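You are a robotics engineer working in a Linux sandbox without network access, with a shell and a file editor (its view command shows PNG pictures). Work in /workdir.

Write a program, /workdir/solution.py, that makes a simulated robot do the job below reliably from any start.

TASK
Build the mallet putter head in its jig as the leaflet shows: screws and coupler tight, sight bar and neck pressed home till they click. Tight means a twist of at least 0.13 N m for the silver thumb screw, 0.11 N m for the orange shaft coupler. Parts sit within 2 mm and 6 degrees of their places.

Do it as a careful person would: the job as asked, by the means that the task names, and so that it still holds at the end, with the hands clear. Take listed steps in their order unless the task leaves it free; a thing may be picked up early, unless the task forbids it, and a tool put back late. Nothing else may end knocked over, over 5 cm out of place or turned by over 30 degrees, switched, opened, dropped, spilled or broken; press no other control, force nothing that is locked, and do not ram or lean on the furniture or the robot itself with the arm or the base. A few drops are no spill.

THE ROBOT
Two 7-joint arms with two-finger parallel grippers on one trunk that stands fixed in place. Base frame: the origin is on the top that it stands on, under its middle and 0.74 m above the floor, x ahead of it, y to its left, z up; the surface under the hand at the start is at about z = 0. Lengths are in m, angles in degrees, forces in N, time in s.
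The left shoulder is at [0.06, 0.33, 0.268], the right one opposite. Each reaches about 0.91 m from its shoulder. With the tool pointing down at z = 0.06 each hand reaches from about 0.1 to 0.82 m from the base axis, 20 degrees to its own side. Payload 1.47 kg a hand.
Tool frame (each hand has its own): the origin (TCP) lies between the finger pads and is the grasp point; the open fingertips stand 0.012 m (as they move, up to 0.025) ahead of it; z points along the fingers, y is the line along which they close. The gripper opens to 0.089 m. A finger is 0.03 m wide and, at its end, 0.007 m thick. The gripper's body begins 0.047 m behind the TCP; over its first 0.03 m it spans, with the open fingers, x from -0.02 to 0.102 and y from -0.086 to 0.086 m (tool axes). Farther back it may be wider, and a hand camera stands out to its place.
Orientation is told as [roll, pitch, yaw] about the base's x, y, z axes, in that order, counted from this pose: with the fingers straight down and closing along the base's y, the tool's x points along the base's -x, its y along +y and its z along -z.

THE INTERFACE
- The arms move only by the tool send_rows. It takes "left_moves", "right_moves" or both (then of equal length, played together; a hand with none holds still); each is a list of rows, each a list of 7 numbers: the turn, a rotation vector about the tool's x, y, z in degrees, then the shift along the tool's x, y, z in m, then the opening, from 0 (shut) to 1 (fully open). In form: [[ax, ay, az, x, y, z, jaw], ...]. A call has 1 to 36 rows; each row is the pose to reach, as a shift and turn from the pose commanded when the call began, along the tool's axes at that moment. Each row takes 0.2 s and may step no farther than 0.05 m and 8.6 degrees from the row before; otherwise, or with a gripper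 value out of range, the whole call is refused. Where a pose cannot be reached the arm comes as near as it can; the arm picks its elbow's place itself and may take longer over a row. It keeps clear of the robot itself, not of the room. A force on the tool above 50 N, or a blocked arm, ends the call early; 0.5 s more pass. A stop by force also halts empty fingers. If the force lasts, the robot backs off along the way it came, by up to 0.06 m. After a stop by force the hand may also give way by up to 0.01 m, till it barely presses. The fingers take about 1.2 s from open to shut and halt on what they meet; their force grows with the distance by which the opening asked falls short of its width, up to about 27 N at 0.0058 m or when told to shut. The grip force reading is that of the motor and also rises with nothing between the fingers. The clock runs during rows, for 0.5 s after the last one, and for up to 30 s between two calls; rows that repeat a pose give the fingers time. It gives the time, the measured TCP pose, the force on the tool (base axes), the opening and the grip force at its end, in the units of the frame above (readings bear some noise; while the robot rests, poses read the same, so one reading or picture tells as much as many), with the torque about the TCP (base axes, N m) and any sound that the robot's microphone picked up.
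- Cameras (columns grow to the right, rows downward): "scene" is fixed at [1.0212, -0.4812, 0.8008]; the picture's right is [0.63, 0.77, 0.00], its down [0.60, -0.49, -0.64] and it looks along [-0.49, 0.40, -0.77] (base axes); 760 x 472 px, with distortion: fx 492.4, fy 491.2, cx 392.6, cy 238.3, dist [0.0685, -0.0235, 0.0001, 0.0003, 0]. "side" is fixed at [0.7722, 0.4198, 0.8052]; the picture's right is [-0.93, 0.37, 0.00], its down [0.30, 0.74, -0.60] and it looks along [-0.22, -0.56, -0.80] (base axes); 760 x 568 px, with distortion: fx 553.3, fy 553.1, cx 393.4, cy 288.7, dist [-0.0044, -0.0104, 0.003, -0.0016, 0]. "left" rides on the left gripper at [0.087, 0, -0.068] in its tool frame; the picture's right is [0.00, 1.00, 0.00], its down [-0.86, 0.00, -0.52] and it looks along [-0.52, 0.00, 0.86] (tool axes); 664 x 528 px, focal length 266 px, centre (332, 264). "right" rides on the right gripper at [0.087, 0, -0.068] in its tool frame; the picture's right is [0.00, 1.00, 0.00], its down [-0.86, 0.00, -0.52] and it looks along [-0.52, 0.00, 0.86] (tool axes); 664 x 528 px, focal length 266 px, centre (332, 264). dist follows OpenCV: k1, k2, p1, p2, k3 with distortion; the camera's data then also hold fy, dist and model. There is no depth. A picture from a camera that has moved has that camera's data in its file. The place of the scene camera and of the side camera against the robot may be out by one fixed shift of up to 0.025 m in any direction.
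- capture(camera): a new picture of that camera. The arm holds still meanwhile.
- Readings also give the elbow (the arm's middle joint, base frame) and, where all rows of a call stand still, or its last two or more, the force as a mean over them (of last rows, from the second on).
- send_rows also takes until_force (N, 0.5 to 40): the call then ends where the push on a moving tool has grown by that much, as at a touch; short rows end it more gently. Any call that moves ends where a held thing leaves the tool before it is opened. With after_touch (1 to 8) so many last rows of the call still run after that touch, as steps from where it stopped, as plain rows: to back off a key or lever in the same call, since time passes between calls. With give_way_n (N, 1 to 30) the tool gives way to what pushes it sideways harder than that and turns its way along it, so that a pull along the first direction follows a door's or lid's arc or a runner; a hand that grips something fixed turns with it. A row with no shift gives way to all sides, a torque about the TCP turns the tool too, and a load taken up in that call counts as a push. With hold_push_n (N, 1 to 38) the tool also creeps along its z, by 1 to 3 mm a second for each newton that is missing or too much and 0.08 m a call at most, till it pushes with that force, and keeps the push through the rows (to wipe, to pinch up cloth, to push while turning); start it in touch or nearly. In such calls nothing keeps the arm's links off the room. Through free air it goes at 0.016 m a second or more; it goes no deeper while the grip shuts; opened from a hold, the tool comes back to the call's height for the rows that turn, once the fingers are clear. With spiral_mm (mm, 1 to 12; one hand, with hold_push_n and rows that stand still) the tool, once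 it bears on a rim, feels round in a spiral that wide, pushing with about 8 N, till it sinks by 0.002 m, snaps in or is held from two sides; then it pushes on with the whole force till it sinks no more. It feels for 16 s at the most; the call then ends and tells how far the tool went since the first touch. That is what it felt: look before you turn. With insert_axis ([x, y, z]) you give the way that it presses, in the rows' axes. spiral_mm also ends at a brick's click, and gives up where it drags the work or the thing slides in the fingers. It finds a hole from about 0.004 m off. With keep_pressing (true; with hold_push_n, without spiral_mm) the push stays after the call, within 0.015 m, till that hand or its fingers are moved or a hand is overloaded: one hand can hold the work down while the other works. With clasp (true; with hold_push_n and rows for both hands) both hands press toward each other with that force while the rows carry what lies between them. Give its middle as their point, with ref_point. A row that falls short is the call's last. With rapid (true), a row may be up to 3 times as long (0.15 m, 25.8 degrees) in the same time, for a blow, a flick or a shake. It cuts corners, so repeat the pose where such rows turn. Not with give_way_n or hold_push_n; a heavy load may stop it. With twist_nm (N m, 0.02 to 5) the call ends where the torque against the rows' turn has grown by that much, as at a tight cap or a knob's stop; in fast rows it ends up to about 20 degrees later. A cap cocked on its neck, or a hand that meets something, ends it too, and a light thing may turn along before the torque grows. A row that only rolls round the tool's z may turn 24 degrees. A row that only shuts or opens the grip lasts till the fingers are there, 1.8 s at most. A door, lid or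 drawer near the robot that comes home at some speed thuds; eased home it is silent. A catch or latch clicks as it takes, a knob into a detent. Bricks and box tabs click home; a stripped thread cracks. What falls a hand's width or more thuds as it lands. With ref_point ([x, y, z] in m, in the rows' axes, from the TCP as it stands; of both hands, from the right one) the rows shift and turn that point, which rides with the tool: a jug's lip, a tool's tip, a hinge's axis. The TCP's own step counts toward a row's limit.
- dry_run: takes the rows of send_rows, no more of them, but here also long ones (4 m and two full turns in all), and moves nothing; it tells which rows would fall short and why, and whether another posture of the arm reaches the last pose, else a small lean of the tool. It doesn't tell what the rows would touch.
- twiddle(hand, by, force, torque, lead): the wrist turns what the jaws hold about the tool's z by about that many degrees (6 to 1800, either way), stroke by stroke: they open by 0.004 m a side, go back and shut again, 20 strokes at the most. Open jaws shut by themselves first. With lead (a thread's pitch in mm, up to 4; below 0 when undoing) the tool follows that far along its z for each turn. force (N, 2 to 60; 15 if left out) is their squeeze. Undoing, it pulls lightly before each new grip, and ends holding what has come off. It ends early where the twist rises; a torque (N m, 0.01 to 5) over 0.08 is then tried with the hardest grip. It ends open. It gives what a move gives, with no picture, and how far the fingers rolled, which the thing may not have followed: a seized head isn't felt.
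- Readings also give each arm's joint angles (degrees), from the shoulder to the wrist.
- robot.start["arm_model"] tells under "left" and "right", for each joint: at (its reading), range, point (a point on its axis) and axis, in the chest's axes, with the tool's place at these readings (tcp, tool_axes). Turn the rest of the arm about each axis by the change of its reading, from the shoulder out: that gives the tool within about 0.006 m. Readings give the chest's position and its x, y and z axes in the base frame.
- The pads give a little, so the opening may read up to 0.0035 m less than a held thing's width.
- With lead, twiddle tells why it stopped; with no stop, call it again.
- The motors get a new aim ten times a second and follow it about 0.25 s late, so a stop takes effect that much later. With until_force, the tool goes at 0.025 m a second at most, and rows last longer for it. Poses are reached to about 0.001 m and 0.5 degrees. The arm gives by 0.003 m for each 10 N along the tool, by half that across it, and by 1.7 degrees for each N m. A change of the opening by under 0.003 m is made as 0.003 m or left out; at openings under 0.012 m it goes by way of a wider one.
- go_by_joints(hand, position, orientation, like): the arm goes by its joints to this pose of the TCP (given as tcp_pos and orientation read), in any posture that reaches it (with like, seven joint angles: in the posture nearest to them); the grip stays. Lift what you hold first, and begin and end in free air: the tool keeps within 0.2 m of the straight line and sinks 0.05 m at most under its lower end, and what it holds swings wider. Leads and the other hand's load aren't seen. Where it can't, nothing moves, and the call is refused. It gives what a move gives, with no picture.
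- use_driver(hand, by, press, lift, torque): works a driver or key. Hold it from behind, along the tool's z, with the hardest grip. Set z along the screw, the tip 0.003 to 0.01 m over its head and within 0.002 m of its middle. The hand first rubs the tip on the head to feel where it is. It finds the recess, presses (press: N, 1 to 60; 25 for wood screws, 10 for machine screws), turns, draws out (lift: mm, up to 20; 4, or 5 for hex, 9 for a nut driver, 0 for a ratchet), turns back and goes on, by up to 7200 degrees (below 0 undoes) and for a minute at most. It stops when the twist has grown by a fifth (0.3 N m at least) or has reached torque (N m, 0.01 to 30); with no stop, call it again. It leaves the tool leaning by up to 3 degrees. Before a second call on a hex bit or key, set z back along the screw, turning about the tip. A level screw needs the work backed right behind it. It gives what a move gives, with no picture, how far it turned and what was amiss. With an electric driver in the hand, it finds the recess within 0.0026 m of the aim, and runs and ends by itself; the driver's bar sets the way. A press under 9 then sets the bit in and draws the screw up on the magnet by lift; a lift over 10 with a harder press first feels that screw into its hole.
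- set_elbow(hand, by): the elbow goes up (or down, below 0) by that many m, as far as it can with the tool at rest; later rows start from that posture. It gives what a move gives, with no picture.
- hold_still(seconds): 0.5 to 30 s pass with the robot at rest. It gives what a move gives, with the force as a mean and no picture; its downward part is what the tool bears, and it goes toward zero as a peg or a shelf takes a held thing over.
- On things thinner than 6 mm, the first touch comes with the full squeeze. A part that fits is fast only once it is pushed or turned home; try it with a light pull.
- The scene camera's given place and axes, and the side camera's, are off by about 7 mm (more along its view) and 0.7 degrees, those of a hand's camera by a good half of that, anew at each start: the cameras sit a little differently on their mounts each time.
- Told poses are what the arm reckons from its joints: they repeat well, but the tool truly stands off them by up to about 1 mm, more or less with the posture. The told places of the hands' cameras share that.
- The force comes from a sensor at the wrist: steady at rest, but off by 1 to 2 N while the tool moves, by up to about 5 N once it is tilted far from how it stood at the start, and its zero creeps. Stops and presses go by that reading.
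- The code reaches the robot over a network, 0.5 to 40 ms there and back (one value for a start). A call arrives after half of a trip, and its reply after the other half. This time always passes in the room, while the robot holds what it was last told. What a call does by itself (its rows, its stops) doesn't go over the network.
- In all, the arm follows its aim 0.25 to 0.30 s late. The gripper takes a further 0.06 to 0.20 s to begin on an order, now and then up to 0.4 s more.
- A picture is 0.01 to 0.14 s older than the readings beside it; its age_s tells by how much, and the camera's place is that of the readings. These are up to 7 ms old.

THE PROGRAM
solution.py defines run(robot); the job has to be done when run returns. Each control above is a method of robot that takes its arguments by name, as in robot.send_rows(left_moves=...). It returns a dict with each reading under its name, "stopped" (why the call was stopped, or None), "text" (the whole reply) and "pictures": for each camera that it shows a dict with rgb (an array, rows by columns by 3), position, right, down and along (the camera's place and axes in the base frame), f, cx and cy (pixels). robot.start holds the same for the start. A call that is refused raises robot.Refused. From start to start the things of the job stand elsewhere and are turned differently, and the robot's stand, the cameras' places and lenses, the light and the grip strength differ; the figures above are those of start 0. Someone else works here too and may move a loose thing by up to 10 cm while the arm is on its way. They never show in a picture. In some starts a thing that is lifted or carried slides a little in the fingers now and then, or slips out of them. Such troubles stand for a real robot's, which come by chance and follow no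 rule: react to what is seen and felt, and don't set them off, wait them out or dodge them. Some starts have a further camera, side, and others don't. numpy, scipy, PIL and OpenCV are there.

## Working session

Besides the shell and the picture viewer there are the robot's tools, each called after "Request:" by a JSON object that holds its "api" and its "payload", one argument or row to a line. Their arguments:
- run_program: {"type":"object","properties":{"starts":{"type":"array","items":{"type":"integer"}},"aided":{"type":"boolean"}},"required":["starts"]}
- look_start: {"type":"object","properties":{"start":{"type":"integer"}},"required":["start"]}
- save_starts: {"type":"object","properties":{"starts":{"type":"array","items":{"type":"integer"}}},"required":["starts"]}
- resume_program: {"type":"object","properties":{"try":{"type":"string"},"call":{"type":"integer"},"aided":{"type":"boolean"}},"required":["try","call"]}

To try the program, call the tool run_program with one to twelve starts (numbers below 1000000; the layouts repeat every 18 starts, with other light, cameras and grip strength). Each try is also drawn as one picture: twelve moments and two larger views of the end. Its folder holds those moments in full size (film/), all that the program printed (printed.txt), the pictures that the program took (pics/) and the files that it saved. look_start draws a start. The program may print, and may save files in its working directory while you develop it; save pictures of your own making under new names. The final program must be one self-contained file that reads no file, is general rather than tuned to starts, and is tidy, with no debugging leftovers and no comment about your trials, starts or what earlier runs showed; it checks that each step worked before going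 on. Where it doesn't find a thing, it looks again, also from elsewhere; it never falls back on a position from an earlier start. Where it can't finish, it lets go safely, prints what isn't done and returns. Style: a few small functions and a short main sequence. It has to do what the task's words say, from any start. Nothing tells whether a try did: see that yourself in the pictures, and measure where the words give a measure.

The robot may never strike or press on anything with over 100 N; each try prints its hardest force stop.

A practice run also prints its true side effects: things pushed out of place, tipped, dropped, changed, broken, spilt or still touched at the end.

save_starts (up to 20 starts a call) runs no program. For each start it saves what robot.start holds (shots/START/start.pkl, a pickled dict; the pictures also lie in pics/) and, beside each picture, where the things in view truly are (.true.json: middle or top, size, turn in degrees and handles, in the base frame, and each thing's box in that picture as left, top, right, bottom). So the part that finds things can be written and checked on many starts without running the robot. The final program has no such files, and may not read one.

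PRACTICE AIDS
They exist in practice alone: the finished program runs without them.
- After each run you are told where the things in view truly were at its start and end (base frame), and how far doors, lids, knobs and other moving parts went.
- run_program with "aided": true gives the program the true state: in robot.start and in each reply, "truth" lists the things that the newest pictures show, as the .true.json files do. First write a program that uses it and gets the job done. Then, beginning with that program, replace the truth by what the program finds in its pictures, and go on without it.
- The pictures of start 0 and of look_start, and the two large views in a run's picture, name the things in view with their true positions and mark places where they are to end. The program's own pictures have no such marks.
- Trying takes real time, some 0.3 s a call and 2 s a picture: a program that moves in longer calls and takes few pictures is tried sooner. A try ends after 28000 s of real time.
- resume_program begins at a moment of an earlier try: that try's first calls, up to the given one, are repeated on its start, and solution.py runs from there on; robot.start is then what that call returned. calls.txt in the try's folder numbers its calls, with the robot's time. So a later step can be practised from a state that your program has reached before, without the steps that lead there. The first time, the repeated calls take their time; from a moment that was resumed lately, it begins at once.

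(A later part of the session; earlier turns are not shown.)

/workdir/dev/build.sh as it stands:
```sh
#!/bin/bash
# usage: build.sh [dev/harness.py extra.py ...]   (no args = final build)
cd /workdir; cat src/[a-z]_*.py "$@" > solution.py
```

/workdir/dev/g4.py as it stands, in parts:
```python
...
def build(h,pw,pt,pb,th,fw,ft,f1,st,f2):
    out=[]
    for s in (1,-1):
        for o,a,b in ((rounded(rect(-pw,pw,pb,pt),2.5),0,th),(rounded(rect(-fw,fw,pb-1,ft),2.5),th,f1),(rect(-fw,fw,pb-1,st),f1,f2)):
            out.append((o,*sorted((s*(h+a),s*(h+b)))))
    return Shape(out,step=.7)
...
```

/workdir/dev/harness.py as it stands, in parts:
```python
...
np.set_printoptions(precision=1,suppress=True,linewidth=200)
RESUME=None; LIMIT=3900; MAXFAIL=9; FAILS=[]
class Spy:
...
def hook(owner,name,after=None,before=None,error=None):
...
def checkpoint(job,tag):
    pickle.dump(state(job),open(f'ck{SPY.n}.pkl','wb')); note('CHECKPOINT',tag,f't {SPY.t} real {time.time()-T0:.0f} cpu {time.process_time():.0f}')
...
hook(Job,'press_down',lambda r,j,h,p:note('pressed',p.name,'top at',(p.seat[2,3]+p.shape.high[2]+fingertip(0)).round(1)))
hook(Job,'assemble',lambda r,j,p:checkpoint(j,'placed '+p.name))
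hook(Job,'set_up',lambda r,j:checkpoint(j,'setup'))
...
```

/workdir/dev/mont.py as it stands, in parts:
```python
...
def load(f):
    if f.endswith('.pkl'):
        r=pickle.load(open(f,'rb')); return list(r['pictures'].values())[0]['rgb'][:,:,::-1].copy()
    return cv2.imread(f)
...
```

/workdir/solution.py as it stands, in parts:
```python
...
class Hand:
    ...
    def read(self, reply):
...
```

```bash
cd /workdir; cat src/h_job.py src/z_run.py
```

```text
# -------------------------------------------------------------------------------------------------------- the job

class Job:
    """The two hands and what they know of the table."""

    def __init__(self, robot):
        self.left, self.right = self.hands = Hand(robot, 'left'), Hand(robot, 'right')
        self.left.other, self.right.other = self.right, self.left
        self.things = make_things()
        self.jig, self.weight_board, self.neck_board, *self.parts = self.things
        self.troubles = Failed, robot.Refused

    def known(self, but=None):
        return [thing for thing in self.things if thing.T is not None and thing is not but]

    def hand_for(self, *places):
        """The hand that has to stretch least for these places."""
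        return min(self.hands, key=lambda hand: max(norm(hand.arm(upright(at, 0))) for at in places))

    def holder(self):
        return next((hand for hand in self.hands if hand.part), None)

    # Getting about

    def clear_height(self, hand, start, goal):
        """How high the TCP has to stay between two poses for the gripper and its load to pass over everything."""
        points = np.vstack([np.zeros((1, 3))] + [thing.skin[::17] for thing in self.known()])
        axis = np.outer((0, -100, -200, -300), Z)
        swept = np.linspace(moved(start, axis), moved(goal, axis), 12).reshape(-1, 3)
        away = norm(points[:, None, :2] - swept[:, :2], axis=2).min(1)
        top = (points[:, 2] - np.interp(away, (65, 80, 130, 150), (0, 30, 30, 200))).max(initial=0)
        load = moved(inv(hand.grip.tool), hand.part.shape.corners) if hand.part else np.zeros((1, 3))
        body = np.vstack([edge_points(gripper_boxes(16)), load])
        return top + 12 - min((body @ T[2, :3]).min() for T in (start, goal))

    def way(self, hand, goal):
        """The poses that take a hand up, over and down to a goal."""
        z = self.clear_height(hand, hand.aim, goal)
        return [placed(T, (*T[:2, 3], z)) for T in (hand.aim, goal) if T[2, 3] < z - 1] + [goal]

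    def travel(self, hand, goal, **options):
        if hand.move(*self.way(hand, goal), **options) or not hand.is_at(goal):
            raise Failed(f'the {hand.name} hand did not get where it was to go')

    def park(self, hand):
        """Takes a hand out of the other one's way, with the arm in its natural posture."""
        goal = upright((500, self.jig.centre[1] + hand.side * 370, 300), hand.yaw)
        if not hand.is_at(goal):
            hand.move(*self.way(hand, goal))
            if hand.is_twisted() or not hand.is_at(goal):
                hand.swing(goal)

    # Looking

    def view(self, hand, T):
        """A picture from this pose of the tool, or from as near to it as is safe."""
        T = hand.within_reach(placed(T, (*T[:2, 3], max(T[2, 3], self.clear_height(hand, T, T)))))
        if hand.move(*self.way(hand, T), opening=None if hand.part else OPEN):
            raise Failed(f'the {hand.name} hand was stopped')
        return hand.look()

    def views(self, hand, around, offsets):
        """Pictures from beside a pose of the tool, taken no nearer to the leaflet than need be."""
        limit = min(self.jig.centre[0] - 85, rear(around) - 15)
        poses = [around @ shift(x, y) for x, y in offsets]
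        return [self.view(hand, shift(max(limit - rear(T), 0)) @ T) for T in poses]

    def measure_base(self, base, pictures):
        """Measures a base anew, as this hand reckons it; the parts that are home in it follow."""
        others = [(thing.shape, thing.T) for thing in self.known(base)]
        base.T = levelled(refine(base.shape, base.T, pictures, others, (2, 2, 1, 0.1, 0.1, 2))[0])
        for part in self.parts:
            if part.home and part.base is base:
                part.T = part.seat

    def set_up(self):
        """Finds the jig with each hand, and on each side a board with its parts."""
        for hand in self.hands:
            hand.move(placed(hand.T, np.maximum(hand.T[:3, 3], (450, -np.inf, 330))), opening=OPEN)
            hand.swing(upright((500, hand.side * 400, 300), hand.yaw))
        sides = (self.right, self.weight_board, self.parts[:7]), (self.left, self.neck_board, self.parts[7:])
        for hand, board, parts in sides:
            self.calibrate(hand)
            pictures = self.sweep(hand, self.jig.centre[1] + hand.side * 230, hand.yaw)
            self.identify(board, pictures)
            for part in sorted(parts, key=lambda part: (part.shape.radius < 35, -norm(part.look.colour))):
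                part.near = None if board.T is None else board.centre
                self.identify(part, pictures)
            self.park(hand)
        for thing in self.things:
            if thing.T is None:
                self.search(thing)

    def calibrate(self, hand):
        """Finds the jig, and where exactly the camera sits on its hand."""
        for middle in 40, 190, -110:
            pictures = [self.view(hand, upright((x, middle + hand.side * y, 250), hand.yaw))
                        for x, y in ((470, 110), (580, 0))]
            hand.white = pictures[0].table_colour()
            hand.mount = max((calibrate_by_fingers(p) for p in pictures), key=first)[1]
            for picture in pictures:
                picture.mount, picture.white = hand.mount, hand.white
            score, T = find(self.jig, pictures, [])
            if score > 1:
                pictures += [self.view(hand, upright((T[0, 3] + x, T[1, 3] + hand.side * y, 130), hand.yaw))
                             for x, y in ((60, -70), (-50, -70), (-50, 30), (60, 30))]
                hand.mount, self.jig.T = calibrate_by_jig(hand.mount, T, pictures)
                return
        raise Failed('the jig is not in sight')

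    def sweep(self, hand, y, yaw):
        """Pictures from a zigzag over a stretch of the table, with the known things taken out of the search."""
        pictures = [self.view(hand, upright((620 - 150 * (k % 2), y + hand.side * 60 * (k - 3), 130), yaw))
                    for k in range(7)]
        for picture, thing in itertools.product(pictures, self.known()):
            picture.explain(thing)
        return pictures

    def identify(self, thing, pictures):
        score, T = find(thing, pictures, self.known())
        if score > 0.95:
            thing.T = T
            for picture in pictures:
                picture.explain(thing)

    def search(self, thing):
        """Looks for a thing where it was last, then on both sides of the jig, then all again from another side."""
        thing.rests, thing.tumbles = [*thing.rests, *thing.tumbles], ()
        middle = self.jig.centre
        last = middle if thing.near is None else thing.near
        nearest = self.hand_for((*last[:2], 0))
        stretches = [(nearest, np.clip(last[1], -450, 450))]
        stretches += [(hand, middle[1] + hand.side * 230) for hand in (nearest, nearest.other)]
        for turn, (hand, y) in itertools.product((0, 90), stretches):
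            self.park(hand.other)
            self.identify(thing, self.sweep(hand, y, hand.yaw - hand.side * turn))
            if thing.T is not None:
                return

    def look_closely(self, hand, part, yaw):
        """Measures a part from three sides."""
        pictures = self.views(hand, upright(part.centre + (0, 0, 55), yaw), ((-70, 45), (-70, -45), (0, 0)))
        known = self.known(part)
        score, T = max(locate(part, [part.centre], pictures, known, 10), fit(part, part.T, pictures, known), key=first)
        if score < 0.8:
            part.lose(part.centre)
            raise Failed(f'the {part.name} is no longer where it was')
        if np.radians(turn_between(T, levelled(T))) * part.shape.radius < 1.2:
            T = levelled(T @ pose(part.shape.centre)) @ pose(-part.shape.centre)
        part.T = right_way_up(part, T, pictures, known) if part.shape in (INSERT, DAMPER, BAR) else T

    def look_at_load(self, hand, views):
        """The pose of a hand's part in its tool's frame, from pictures relative to that tool."""
        if abs(hand.width - hand.grip.width) > 4:
            hand.grip = hand.grip._replace(final=False)
            raise Failed(f'the {hand.part.name} has shifted in the fingers')
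        score, T = in_fingers(hand.part, inv(hand.grip.tool), views)
        return T if score > 0.2 else inv(hand.grip.tool)

    # Taking

    def close_on(self, hand, part, T, grip):
        """Brings the open fingers round a part with the pose T and shuts them."""
        tool = T @ grip.tool
        hand.move(tool, until_force=5)
        part.lose(tool[:3, 3])
        if norm(hand.T[:3, 3] - tool[:3, 3]) < 2.5:
            hand.move(opening=0)
            if -4 < hand.width - grip.width < 1.5:
                miss = inv(tool) @ hand.T
                hand.part, hand.grip = part, grip._replace(tool=grip.tool @ shift(miss[0, 3], 0, miss[2, 3]))
                return
        hand.move(opening=grip.opening)
        raise Failed(f'the fingers missed the {part.name}')

    def touch(self, hand, part, at, height):
        """Comes down with the shut fingers toward a point of a part, which may stand higher by this much."""
        points = surroundings(self.known(part), at)
        tool = min((upright(at + fingertip(0) * Z, yaw) for yaw in range(0, 360, 15)),
                   key=lambda T: awkward(hand, T) - 10 * room(gripper_boxes(0), shift(z=1.5) @ T, points))
        self.travel(hand, shift(z=height + 8) @ tool, opening=0)
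        hand.clicked = False
        hand.move(shift(z=-2) @ tool, until_force=4)

    def drag_clear(self, hand, part):
        """Draws a part into the open under the shut fingers."""
        way, skin = way_out(hand, part, self.known(part)), part.skin
        self.touch(hand, part, max(skin[norm((skin - part.centre)[:, :2], axis=1) < 7], key=lambda p: p[2]), 5)
        hand.move(pose(way) @ hand.aim, step=4, hold_push_n=4)
        hand.move(shift(z=40) @ hand.aim, step=15)
        part.lose(part.centre + way)

    def pick_up(self, part):
        """Picks a part up where it lies. Returns the hand, and the other hand's grip if it has to be turned."""
        hand = self.hand_for(part.centre, part.seat[:3, 3])
        if not hand.can_reach(upright(part.centre, 180)):
            hand = hand.other
        self.park(hand.other)
        _, T, grip, _ = choose_grip(hand, part, self.known(part))
        self.look_closely(hand, part, lean_and_yaw(T @ grip.tool)[1] if grip else hand.yaw)
        _, T, grip, second = choose_grip(hand, part, self.known(part))
        if not grip:
            self.drag_clear(hand, part)
            raise Failed(f'there was no room to take hold of the {part.name}')
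        self.travel(hand, T @ grip.tool @ shift(z=-25), opening=grip.opening)
        self.close_on(hand, part, T, grip)
        part.home = part.jammed = False
        hand.move(shift(z=20) @ hand.aim, step=10)
        return hand, second

    def let_go(self, hand):
        """Opens the fingers and draws them back; the part stays where it is."""
        hand.part.T, hand.part = hand.T @ inv(hand.grip.tool), None
        hand.move(opening=hand.grip.opening)
        hand.move(hand.aim @ shift(z=-40), step=15)

    def put_aside(self, hand):
        """Puts the part in a hand down, level, where there is room all round it."""
        self.park(hand.other)
        hands = self.hands if hand.grip.final else [hand]
        places = np.array([at for at in grid(np.arange(460, 661, 15), span(600, 15), [70])
                           if all(norm(h.arm(upright(at, 0))) < h.reach - 12 for h in hands)])[:, :2]
        taken = np.vstack([thing.skin[::17, :2] for thing in self.known()])
        free = np.array([norm(taken - at, axis=1).min() for at in places])
        room_needed = hand.part.shape.radius + 45
        at = places[np.argmax(np.minimum(free, room_needed) - norm(places - hand.T[:2, 3], axis=1) / 30)]
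        T = levelled(upright(hand.aim[:3, 3], lean_and_yaw(hand.aim)[1]) @ inv(hand.grip.tool))
        load = moved(T, hand.part.shape.corners)
        tool = shift(*at - load[:, :2].mean(0), -load[:, 2].min()) @ T @ hand.grip.tool
        self.travel(hand, shift(z=12) @ tool)
        hand.move(shift(z=-3) @ tool, until_force=2.5)
        self.let_go(hand)

    def meeting(self, giver, between):
        """The giver's pose over the jig for passing a part to a hand that has this pose in the giver's frame."""
        across, choices = unit(between[:3, 2] - Z) * giver.side, []
        for roll in range(0, 360, 30):
            T = spin(y=roll) @ pose(turn=unit(np.cross(across, Y) + (1e-6, 0, 0)) * angle(across, Y))
            tools = (giver, T), (giver.other, T @ between)
            over = shift(*self.jig.centre)
            height = max(self.clear_height(hand, over @ tool, over @ tool) - tool[2, 3] for hand, tool in tools)
            height += 30 + 45 * abs((T @ between)[2, 1])
            at = shift(max(self.jig.centre[0], 500), self.jig.centre[1], max(height, 150))
            cost = sum(awkward(hand, at @ tool) + 10 * (1 + tool[2, 2]) ** 2 for hand, tool in tools) + height / 50
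            choices.append((cost, at @ T))
        return min(choices, key=first)[1]

    def hand_over(self, giver, symmetry, grip):
        """Passes the part to the other hand, which takes it by its top."""
        taker, part, views = giver.other, giver.part, []
        self.travel(giver, self.meeting(giver, inv(giver.grip.tool) @ symmetry @ grip.tool))
        tool = giver.T @ inv(giver.grip.tool) @ symmetry @ grip.tool
        self.travel(taker, tool @ shift(z=-90), opening=OPEN)
        for x, y, z in (20, 40, -55), (20, -40, -55), (0, 0, -30):
            taker.move(tool @ shift(x, y, z))
            views.append(taker.look().relative_to(giver.T))
        giver.move()
        T = giver.T @ self.look_at_load(giver, views) @ symmetry
        taker.move(T @ grip.tool @ shift(z=-20), opening=grip.opening)
        self.close_on(taker, part, T, grip)
        self.let_go(giver)
        part.T = None
        giver.move(giver.aim @ shift(z=-50))
        self.park(giver)
        if taker.is_twisted():
            self.park(taker)
        return taker

    def fetch(self, part):
        """Returns the hand that holds the part ready to go in."""
        for _ in range(4):
            hand, second = (self.holder(), None) if self.holder() else self.pick_up(part)
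            if second:
                hand = self.hand_over(hand, *second)
            if hand.grip.final and self.place_for(hand, part, hand.grip)[0] is not None:
                return hand
            self.put_aside(hand)
        raise Failed(f'the {part.name} cannot be turned upright')

    # Putting in

    def place_for(self, hand, part, grip):
        """Which of its like poses a part held by this grip is to have, and how far the fingers have to stop short."""
        points, boxes = surroundings(self.known(part), part.seat[:3, 3]), gripper_boxes(grip.opening, grip.width)
        best = np.inf, None, None
        for symmetry in [s for s in part.symmetries if s[2, 2] > 0]:
            tool = part.seat @ symmetry @ grip.tool
            cost = sum(awkward(hand, shift(z=part.rim + 8) @ tool @ spin(z=z)) for z in (0, 60 * bool(part.torque)))
            for short in range(int(part.rim)) if cost < best[0] else ():
                if room(boxes, shift(z=short) @ tool, points) > 0.9:
                    best = min(best, (cost + short, symmetry, short), key=first)
                    break
        return best[1:]

    def line_up(self, hand):
        """Holds the part just over its seat. Returns the tool's pose with the part home, and the height to let go."""
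        part = hand.part
        over = shift(z=part.rim + 10) @ part.seat @ self.place_for(hand, part, hand.grip)[0] @ hand.grip.tool
        pictures = self.views(hand, over, ((-60, 40), (-60, -40), (0, 0)))
        self.measure_base(part.base, pictures)
        T = self.look_at_load(hand, [pictures[-1].relative_to(hand.T)])
        slide = hand.grip.tool @ T
        if norm(moved(slide, part.shape.centre) - part.shape.centre) > 2.2 or norm(turn_of(slide)) > 8:
            hand.grip = hand.grip._replace(tool=inv(T))
        symmetry, short = self.place_for(hand, part, hand.grip)
        if symmetry is None:
            raise Failed(f'there is no room to put the {part.name} in')
        tool = part.seat @ symmetry @ hand.grip.tool
        self.travel(hand, shift(z=part.rim + 6) @ tool)
        return tool, short

    def put_in(self, hand):
        """Lowers the part into its seat, feeling for the opening if it meets the rim, and fastens it."""
        part = hand.part
        tool, short = self.line_up(hand)
        limit, hand.clicked = tool[2, 3] + max(short, part.catch) + 1.8, False
        hand.move(shift(z=short) @ tool, until_force=4)
        if hand.T[2, 3] > limit:
            hand.push(8, spiral_mm=4)
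        if hand.T[2, 3] > max(limit, tool[2, 3] + part.rim - 4):
            raise Failed(f'the {part.name} did not go in')
        if part.torque:
            part.T, hand.part = part.seat, None
            self.tighten(hand, part, tool, hand.grip.opening)
        else:
            for force in (22, 30, 38) if part.catch else ():
                if not hand.clicked:
                    hand.push(force)
            part.home = hand.clicked if part.catch else not short and hand.T[2, 3] < limit
            self.let_go(hand)

    def tighten(self, hand, part, tool, opening):
        """Runs the held thread down and tightens it with strokes that may slip, then proves it with a lighter one."""
        hand.push(3)
        for count, by in enumerate((360, 720, 720, 720, 720)):
            stopped = hand.twiddle(by)
            hand.move(tool @ shift(z=2.5), opening=opening + 2)
            if stopped or count > 2:
                part.home = any(hand.wrench(factor * part.torque) for factor in (1.6, 1.6, 1.6, 1.05))
            if part.home:
                return hand.move(hand.aim @ shift(z=-40), step=15)
        raise Failed(f'the {part.name} did not get tight')

    def tighten_again(self, hand, part):
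        grip = grips(part, 0, 0)[0]
        symmetry, _ = self.place_for(hand, part, grip)
        if symmetry is None:
            raise Failed(f'the {part.name} is out of reach')
        tool = part.seat @ symmetry @ grip.tool
        self.travel(hand, shift(z=35) @ tool, opening=grip.opening)
        hand.move(shift(z=max(part.height - 2, 0)) @ tool, until_force=5)
        hand.move(opening=0)
        self.tighten(hand, part, tool, grip.opening)

    def press_down(self, hand, part):
        """Presses on a part with the shut fingers, and feels whether it is down."""
        corners = part.shape.corners
        at = moved(part.seat, corners[corners[:, 2] == part.shape.high[2]].mean(0))
        limit = at[2] + fingertip(0) + 1.3
        self.touch(hand, part, at, part.height)
        for force in 10, 22, 30, 38:
            if not hand.clicked and (part.catch or hand.T[2, 3] > limit):
                hand.push(force)
        part.home = hand.clicked or hand.T[2, 3] < limit
        part.jammed = not part.catch and hand.T[2, 3] > limit + 4
        hand.move(shift(z=40) @ hand.aim, step=15)
        if not part.home:
            raise Failed(f'the {part.name} does not go down')

    def check(self, hand, part):
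        """Looks whether a part is in its seat, and how high."""
        over = upright(part.seat[:3, 3] + (part.shape.high[2] + 45) * Z, wrap(lean_and_yaw(hand.aim)[1], 180))
        if not hand.can_reach(over):
            over = upright(over[:3, 3], hand.yaw)
        pictures = self.views(hand, over, ((-30, 45), (-30, -45), (10, 0)))
        self.measure_base(part.base, pictures)
        score, part.T = max((fit(part, shift(z=z) @ part.seat, pictures, self.known(part), spread=(1, 1, 3, 2, 2, 2))
                             for z in range(0, int(part.rim) + 1, 3)), key=first)
        part.home &= part.height < 4
        if score < (0.35 if part.home else 0.5) or part.height == np.inf:
            part.home = False
            part.lose(part.centre)
            raise Failed(f'the {part.name} is not in its seat')

    # The steps

    def recover(self, part, regrip):
        """Takes both hands away after a failure, and finds the part again if it is lost."""
        for hand in self.hands:
            if hand.T[2, 3] < 280:
                hand.move(hand.T @ shift(z=-45), step=15)
        for hand in self.hands:
            self.park(hand)
            if hand.part and regrip:
                hand.grip = hand.grip._replace(final=False)

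    def step(self, part):
        """Brings a part home from wherever it is."""
        if part.T is None and not self.holder():
            self.search(part)
            if part.T is None:
                raise Lost(f'the {part.name} cannot be found')
        if part.height == np.inf or part.jammed:
            hand = self.fetch(part)
            self.put_in(hand)
        else:
            hand = self.hand_for(part.seat[:3, 3])
            self.park(hand.other)
        if not (part.home and part.catch):
            self.check(hand, part)
        if not part.home:
            (self.tighten_again if part.torque else self.press_down)(hand, part)
        part.T = part.seat

    def assemble(self, part):
        for attempt in range(9):
            try:
                if attempt:
                    self.recover(part, regrip=attempt % 3 == 0)
                return self.step(part)
            except self.troubles as trouble:
                if attempt == 8 or isinstance(trouble, Lost):
                    raise

    def leave(self):
        """Puts down what is still held and takes both hands clear."""
        with contextlib.suppress(*self.troubles):
            if self.holder():
                self.put_aside(self.holder())
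        for hand in self.hands if self.jig.T is not None else ():
            with contextlib.suppress(*self.troubles):
                self.park(hand)


def run(robot):
    job = Job(robot)
    try:
        job.set_up()
        for part in job.parts:
            job.assemble(part)
    except job.troubles as trouble:
        print(f'Stopped, as {trouble}. Not done:', ', '.join(part.name for part in job.parts if not part.home))
    job.leave()
```

```bash
cd /workdir; dev/build.sh dev/harness.py; python3 -c "import solution" && echo ok; awk 'length>120' src/*.py | head; grep -n "CHECKPOINT\|FAILED" runs/015_start27/log.txt | cut -c1-160 | head -30; echo; grep -n "CHECKPOINT\|FAILED" runs/015_start21/log.txt | cut -c1-160 | head -40; cat dev/lg.sh; ls runs | tail -15
```

```text
ok
52:[58] CHECKPOINT setup t 95.8 real 217 cpu 38
64:[68] CHECKPOINT picked face insert t 108.3 real 236 cpu 39
65:[68] CHECKPOINT fetched face insert t 108.3 real 236 cpu 39
112:[87] CHECKPOINT placed face insert t 131.2 real 279 cpu 40
124:[97] CHECKPOINT picked damper t 143.7 real 301 cpu 41
125:[97] CHECKPOINT fetched damper t 143.7 real 301 cpu 41
129:[102] FAILED Failed('the damper slipped out of the fingers')
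132:[104] CHECKPOINT recovered t 156.0 real 320 cpu 41
148:[124] FAILED Failed('there is no room to take hold of the damper')
151:[126] CHECKPOINT recovered t 199.2 real 394 cpu 60
159:[132] FAILED Failed('there is no room to take hold of the damper')
163:[135] CHECKPOINT recovered t 221.9 real 432 cpu 70
171:[141] FAILED Failed('there is no room to take hold of the damper')
174:[143] CHECKPOINT recovered t 243.2 real 468 cpu 81
182:[149] FAILED Failed('there is no room to take hold of the damper')
185:[151] CHECKPOINT recovered t 264.6 real 503 cpu 91
193:[157] FAILED Failed('there is no room to take hold of the damper')
196:[159] CHECKPOINT recovered t 285.6 real 541 cpu 101
204:[165] FAILED Failed('there is no room to take hold of the damper')
207:[167] CHECKPOINT recovered t 306.0 real 578 cpu 111
215:[173] FAILED Failed('there is no room to take hold of the damper')
218:[175] CHECKPOINT recovered t 327.4 real 616 cpu 121
226:[181] FAILED Failed('there is no room to take hold of the damper')

52:[58] CHECKPOINT setup t 91.4 real 200 cpu 34
64:[68] CHECKPOINT picked face insert t 106.2 real 221 cpu 35
107:[85] CHECKPOINT fetched face insert t 140.4 real 279 cpu 35
154:[104] CHECKPOINT placed face insert t 165.0 real 325 cpu 37
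167:[115] CHECKPOINT picked damper t 181.3 real 351 cpu 37
168:[115] CHECKPOINT fetched damper t 181.3 real 351 cpu 37
215:[134] CHECKPOINT placed damper t 209.5 real 404 cpu 38
226:[144] CHECKPOINT picked blue weight t 221.7 real 425 cpu 39
227:[144] CHECKPOINT fetched blue weight t 221.7 real 425 cpu 39
274:[163] CHECKPOINT placed blue weight t 243.2 real 464 cpu 41
285:[173] CHECKPOINT picked blue weight t 255.4 real 484 cpu 41
286:[173] CHECKPOINT fetched blue weight t 255.4 real 485 cpu 42
333:[192] CHECKPOINT placed blue weight t 276.3 real 525 cpu 43
344:[202] CHECKPOINT picked gold weight t 288.4 real 546 cpu 44
345:[202] CHECKPOINT fetched gold weight t 288.4 real 546 cpu 44
392:[221] CHECKPOINT placed gold weight t 308.4 real 594 cpu 45
403:[231] CHECKPOINT picked gold weight t 320.9 real 617 cpu 46
404:[231] CHECKPOINT fetched gold weight t 320.9 real 617 cpu 46
451:[250] CHECKPOINT placed gold weight t 342.2 real 662 cpu 48
462:[260] CHECKPOINT picked crown t 354.9 real 686 cpu 49
463:[260] CHECKPOINT fetched crown t 354.9 real 686 cpu 49
465:[261] FAILED Failed('the crown slipped out of the fingers')
468:[263] CHECKPOINT recovered t 369.6 real 709 cpu 49
508:[327] FAILED Failed('the crown is no longer where it was')
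511:[329] CHECKPOINT recovered t 558.1 real 1394 cpu 502
551:[393] FAILED Failed('the crown is no longer where it was')
554:[395] CHECKPOINT recovered t 745.0 real 1944 cpu 862
568:[415] FAILED Failed('the crown is no longer where it was')
571:[417] CHECKPOINT recovered t 804.8 real 2035 cpu 899
587:[438] FAILED Failed('the left hand did not get where it was to go')
590:[440] CHECKPOINT recovered t 867.5 real 2136 cpu 935
596:[446] FAILED Failed('the crown is no longer where it was')
599:[448] CHECKPOINT recovered t 883.1 real 2156 cpu 937
615:[469] FAILED Failed('the left hand did not get where it was to go')
618:[471] CHECKPOINT recovered t 935.5 real 2235 cpu 958
624:[477] FAILED Failed('the crown is no longer where it was')
627:[479] CHECKPOINT recovered t 951.0 real 2256 cpu 960
641:[499] FAILED Failed('the crown is no longer where it was')
#!/bin/bash
# lg.sh run from to : compact log between call numbers
awk -v a=$2 -v b=$3 '{n=$1; gsub(/[\[\]]/,"",n); if(n+0>=a && n+0<=b) print}' /workdir/runs/$1/log.txt | grep -v 'refine in in_fingers' | sed -E 's/send_rows //; s/stops so far[^N]*N//; s/ M=\[[^]]*\]//; s/ j=\[[^]]*\]//; s/; the commanded pose.*//; s/STOPPED=.*//; s/ +/ /g; s/\(right hand\)|\(left hand\)//; s/.force.: 15, .lead.: 0.8//; s/the force on the tool changed by as much as was asked/FORCE/; s/0+2\}/}/' | cut -c1-${4:-230}
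014_start28
014_start31
014_start32
014_start34
014_start35
015_start18
015_start19
015_start21
015_start22
015_start23
015_start24
015_start27
015_start29
015_start32
015_start33
```

```bash
cd /workdir; python3 - <<'E'
import re
s=open('dev/harness.py').read()
s=s.replace("RESUME=None; LIMIT=3900;","RESUME=None; UNTIL=None; LIMIT=3900;")
s=s.replace("hook(Job,'assemble',lambda r,j,p:checkpoint(j,'placed '+p.name))","""def on_placed(r,j,p):
    checkpoint(j,'placed '+p.name)
    if p.name==UNTIL: raise SystemExit('until')
hook(Job,'assemble',on_placed)""")
open('dev/harness.py','w').write(s)
E
cat > dev/resume.sh <<'E'
#!/bin/bash
# resume.sh run call until : dev build that resumes there
cd /workdir; dev/build.sh dev/harness.py; sed -i "s/^RESUME=None; UNTIL=None; LIMIT=3900/RESUME=('$1',$2); UNTIL='$3'; LIMIT=${4:-900}/" solution.py; grep -n "^RESUME" solution.py
E
chmod +x dev/resume.sh; dev/resume.sh 015_start27 104 damper; python3 -c "
import pickle;s=pickle.load(open('runs/015_start21/ck263.pkl','rb'));print([ (k,len(v) if isinstance(v,list) else v) for k,v in s['flags'][9].items()])"; sed -n 100,108p runs/015_start27/calls.txt | cut -c1-200
```

```text
1471:RESUME=('015_start27',104); UNTIL='damper'; LIMIT=900; MAXFAIL=9; FAILS=[]
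[('near', array([578.9,  59.1,  77.4])), ('home', False), ('jammed', False), ('rests', 45)]
100 147.6 s send_rows
101 147.7 s capture
102 149.1 s send_rows
103 150.7 s send_rows
104 156.0 s send_rows
105 160.1 s send_rows
106 160.1 s capture
107 161.9 s send_rows
108 161.9 s capture
```

Request:
{"api": "resume_program", "payload": {
  "try": "015_start27",
  "call": 104,
  "aided": true
}}

```text
start 27: the program ran to its end; ended at 500 s after 194 calls; force stops 0; side effects: none; picture: runs/016_start27/film.png
truly, at the start (base frame, m): gold putter weight middle [0.537, -0.461, 0.017], turned 45.0 degrees; gold putter weight middle [0.452, -0.419, 0.017], turned 76.0 degrees; blue putter weight middle [0.487, -0.451, 0.017], turned 141.0 degrees; blue putter weight middle [0.384, -0.377, 0.008], turned -179.0 degrees; white face insert middle [0.591, -0.262, 0.017], turned 103.0 degrees; red damper strip middle [0.532, -0.377, 0.017], turned 81.0 degrees; green crown plate middle [0.453, -0.257, 0.023], turned -2.0 degrees; black ferrule middle [0.472, 0.208, 0.018], turned -87.0 degrees; silver thumb screw middle [0.579, 0.287, 0.014], turned 83.0 degrees; silver thumb screw middle [0.58, 0.221, 0.01], turned 76.0 degrees; white sight bar middle [0.54, 0.16, 0.015], turned 90.0 degrees; gray putter neck middle [0.467, 0.165, 0.05], turned 90.0 degrees; orange shaft coupler middle [0.533, 0.276, 0.013], turned 47.0 degrees; putter leaflet middle [0.189, 0.02, 0.133], turned 87.0 degrees; mallet head middle [0.477, -0.06, 0.023], turned 90.0 degrees; putter neck board middle [0.5, 0.165, 0.012], turned 90.0 degrees
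truly, at the end (base frame, m): gold putter weight middle [0.537, -0.461, 0.017], turned 45.0 degrees; gold putter weight middle [0.452, -0.419, 0.017], turned 76.0 degrees; blue putter weight middle [0.487, -0.451, 0.017], turned 141.0 degrees; blue putter weight middle [0.384, -0.377, 0.008], turned -179.0 degrees; white face insert middle [0.515, -0.06, 0.023], turned 90.0 degrees; red damper strip middle [0.505, -0.06, 0.023], turned -90.0 degrees; green crown plate middle [0.453, -0.257, 0.023], turned -2.0 degrees; black ferrule middle [0.472, 0.208, 0.018], turned -87.0 degrees; silver thumb screw middle [0.579, 0.287, 0.014], turned 83.0 degrees; silver thumb screw middle [0.58, 0.221, 0.01], turned 76.0 degrees; white sight bar middle [0.54, 0.16, 0.015], turned 90.0 degrees; gray putter neck middle [0.467, 0.165, 0.05], turned 90.0 degrees; orange shaft coupler middle [0.533, 0.276, 0.013], turned 47.0 degrees; mallet head middle [0.476, -0.06, 0.023], turned 90.0 degrees; putter jig middle [0.48, -0.06, 0.01], turned 90.0 degrees; putter neck board middle [0.5, 0.165, 0.012], turned 90.0 degrees
[128] t=207.4 there was no room to take hold of the damper
[155] t=255.9 the fingers missed the damper
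[181] t=301.1 the fingers missed the damper
[207] t=346.7 the fingers missed the damper
[233] t=389.7 the fingers missed the damper
until
```

```bash
cd /workdir; dev/lg.sh 016_start27 118 160 200
```

```text
[118] find damper 1.50 [525.8 -61.4 14.2] tilt 87.0 yaw -165.1
[118] grip damper right inf None -> None
 119 t=189.6 r p=[488.5 9. 70.1] o=[ 0. 0.1 90. ] F=[ 0.6 0.4 -0.2] w=88.9/0.0 
 121 t=191.0 r p=[578.5 8.9 69.3] o=[ 0. 0.1 90. ] F=[ 0.4 0.4 -0.1] w=88.9/0.1 
 123 t=192.7 r p=[533.8 -60.5 71.9] o=[-0.1 0. 90. ] F=[0.4 0.3 0. ] w=88.9/0.0 
[124] locate damper 1.48 [525.2 -61.1 12.8] tilt 85.2 yaw 7.6 moved [-0.7 0.3 -1.2]
[124] way up [525.2 -61.1 12.8] tilt 85.2 yaw 7.6
[124] grip damper right inf None -> None
[124] WAY OUT [45. 0. 0.]
 125 t=201.6 r p=[538.4 -56.9 53.9] o=[ 0.1 -0.1 120.1] F=[ 0.3 0. -0.4] w=0.0/18.0 
 126 t=202.9 r {'until_force': 4} p=[538.7 -56.2 39. ] o=[ 0.1 -0.1 120.1] F=[ 0.6 0.4 -0.1] w=0.0/17.4 
 127 t=206.1 r {'hold_push_n': 4} p=[583.5 -55.9 26.8] o=[ 0.1 -0.1 120.1] F=[ 0.4 0.1 -0.2] w=0.0/17.4 
 128 t=207.4 r p=[583.2 -56.6 66.5] o=[ 0.1 -0.1 120.1] F=[ 0.6 0.4 -0.2] w=0.0/17.6 
[128] FAILED Failed('there was no room to take hold of the damper')
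 129 t=208.8 r p=[583.2 -56.7 111.4] o=[ 0. -0.1 120.1] F=[ 0.4 0.2 -0.2] w=0.0/17.4 
 130 t=211.7 r p=[ 499.1 -430.9 299.6] o=[-0.2 0.1 90.2] F=[ 0.4 0.5 -0.4] w=0.0/17.1 
 131 t=213.5 go_by_joints r p=[ 499.9 -430.1 300.2] o=[-0.4 0.1 90.2] F=[0.6 0.6 0.1] w=0.0/17.6 
[131] CHECKPOINT recovered t 213.5 real 101 cpu 26
 132 t=217.6 r p=[609.9 109.5 129.8] o=[ 0.3 0. 89.6] F=[0.6 0.5 0.2] w=88.9/0.1 
 134 t=220.0 r p=[469.9 60.4 130.8] o=[ 0.2 -0.1 90.1] F=[0.8 0.3 0. ] w=88.9/0.0 
 136 t=221.7 r p=[620.8 -0.4 129.6] o=[ 0.2 -0.1 90.1] F=[0.6 0. 0.1] w=88.9/0.0 
 138 t=223.3 r p=[470.1 -61.3 129.7] o=[-0.1 -0.1 89.9] F=[0.6 0.2 0. ] w=88.9/0.0 
 140 t=224.9 r p=[ 620.4 -120.9 129.6] o=[ 0.1 0. 90. ] F=[ 0.9 0. -0.1] w=88.9/0.1 
 142 t=226.5 r p=[ 470.2 -180.5 129.7] o=[-0.1 -0.1 89.9] F=[0.8 0.3 0. ] w=88.9/0.0 
 144 t=228.3 r p=[ 620.2 -240.3 130.5] o=[ 0. 0. 90.] F=[ 0.6 0.3 -0.3] w=88.9/0.2 
[145] find damper 1.78 [566.4 -59.3 0.8] tilt 78.5 yaw 176.8
[145] grip damper right 18.5 w58+8 tilt72 at[-22.5 0. 3.7] final=False -> None
 146 t=241.4 r p=[ 488.4 -103.6 71.5] o=[ 0.2 0.3 179.4] F=[0.7 0.2 0. ] w=88.9/0.1 
 148 t=243.2 r p=[488.7 -13.1 68.5] o=[ 0.2 0.3 179.3] F=[ 0.9 0.3 -0.1] w=88.9/0.1 
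 150 t=244.8 r p=[558.4 -59.8 71.1] o=[ 0. -0.3 179.4] F=[0.7 0.2 0. ] w=88.9/0.1 
[151] locate damper 1.52 [550.2 -58.9 3.2] tilt 92.9 yaw -2.1 moved [-0.3 0.2 0.4]
[151] way up [566.2 -59.1 2.4] tilt 87.1 yaw -2.1
[151] grip damper right 17.2 w58+8 tilt84 at[21.1 0. -0.8] final=False -> w5+8 tilt0 at[ 0. 0. 33.4] final=True
 152 t=248.9 r p=[567. -58.4 47.7] o=[ -0.2 3. 179.5] F=[ 0.8 0.3 -0.1] w=65.9/0.2 
 153 t=250.8 r {'until_force': 5} p=[567.5 -59.6 24.5] o=[ 0.3 3.2 179. ] F=[ 0.7 0.5 -0.1] w=65.9/0.0 
 154 t=253.1 r p=[568.7 -59.7 27.8] o=[ 0. 3.1 179. ] F=[0. 0.3 7.1] w=0.0/21.2 
 155 t=255.9 r p=[568.5 -60.4 27.5] o=[ 0.1 3. 178.9] F=[0.5 0.5 0. ] w=65.9/0.1 
[155] FAILED Failed('the fingers missed the damper')
 156 t=257.2 r p=[565.1 -59.8 68.9] o=[ 0. 3.2 179. ] F=[0.6 0.4 0.2] w=65.9/0.1 
 157 t=260.8 r p=[ 500.5 -430.6 300.7] o=[ 0.1 0.3 89.9] F=[0.7 0.3 0. ] w=65.9/0.0 
[157] CHECKPOINT recovered t 260.8 real 183 cpu 39
 158 t=264.9 r p=[607.4 110.9 129.9] o=[-0.2 0.1 90.1] F=[0.4 0.2 0. ] w=88.9/0.0 
 160 t=267.3 r p=[469.8 61.6 130.9] o=[-0.1 0. 90.1] F=[ 0.9 0.3 -0.1] w=88.9/0.1 
```

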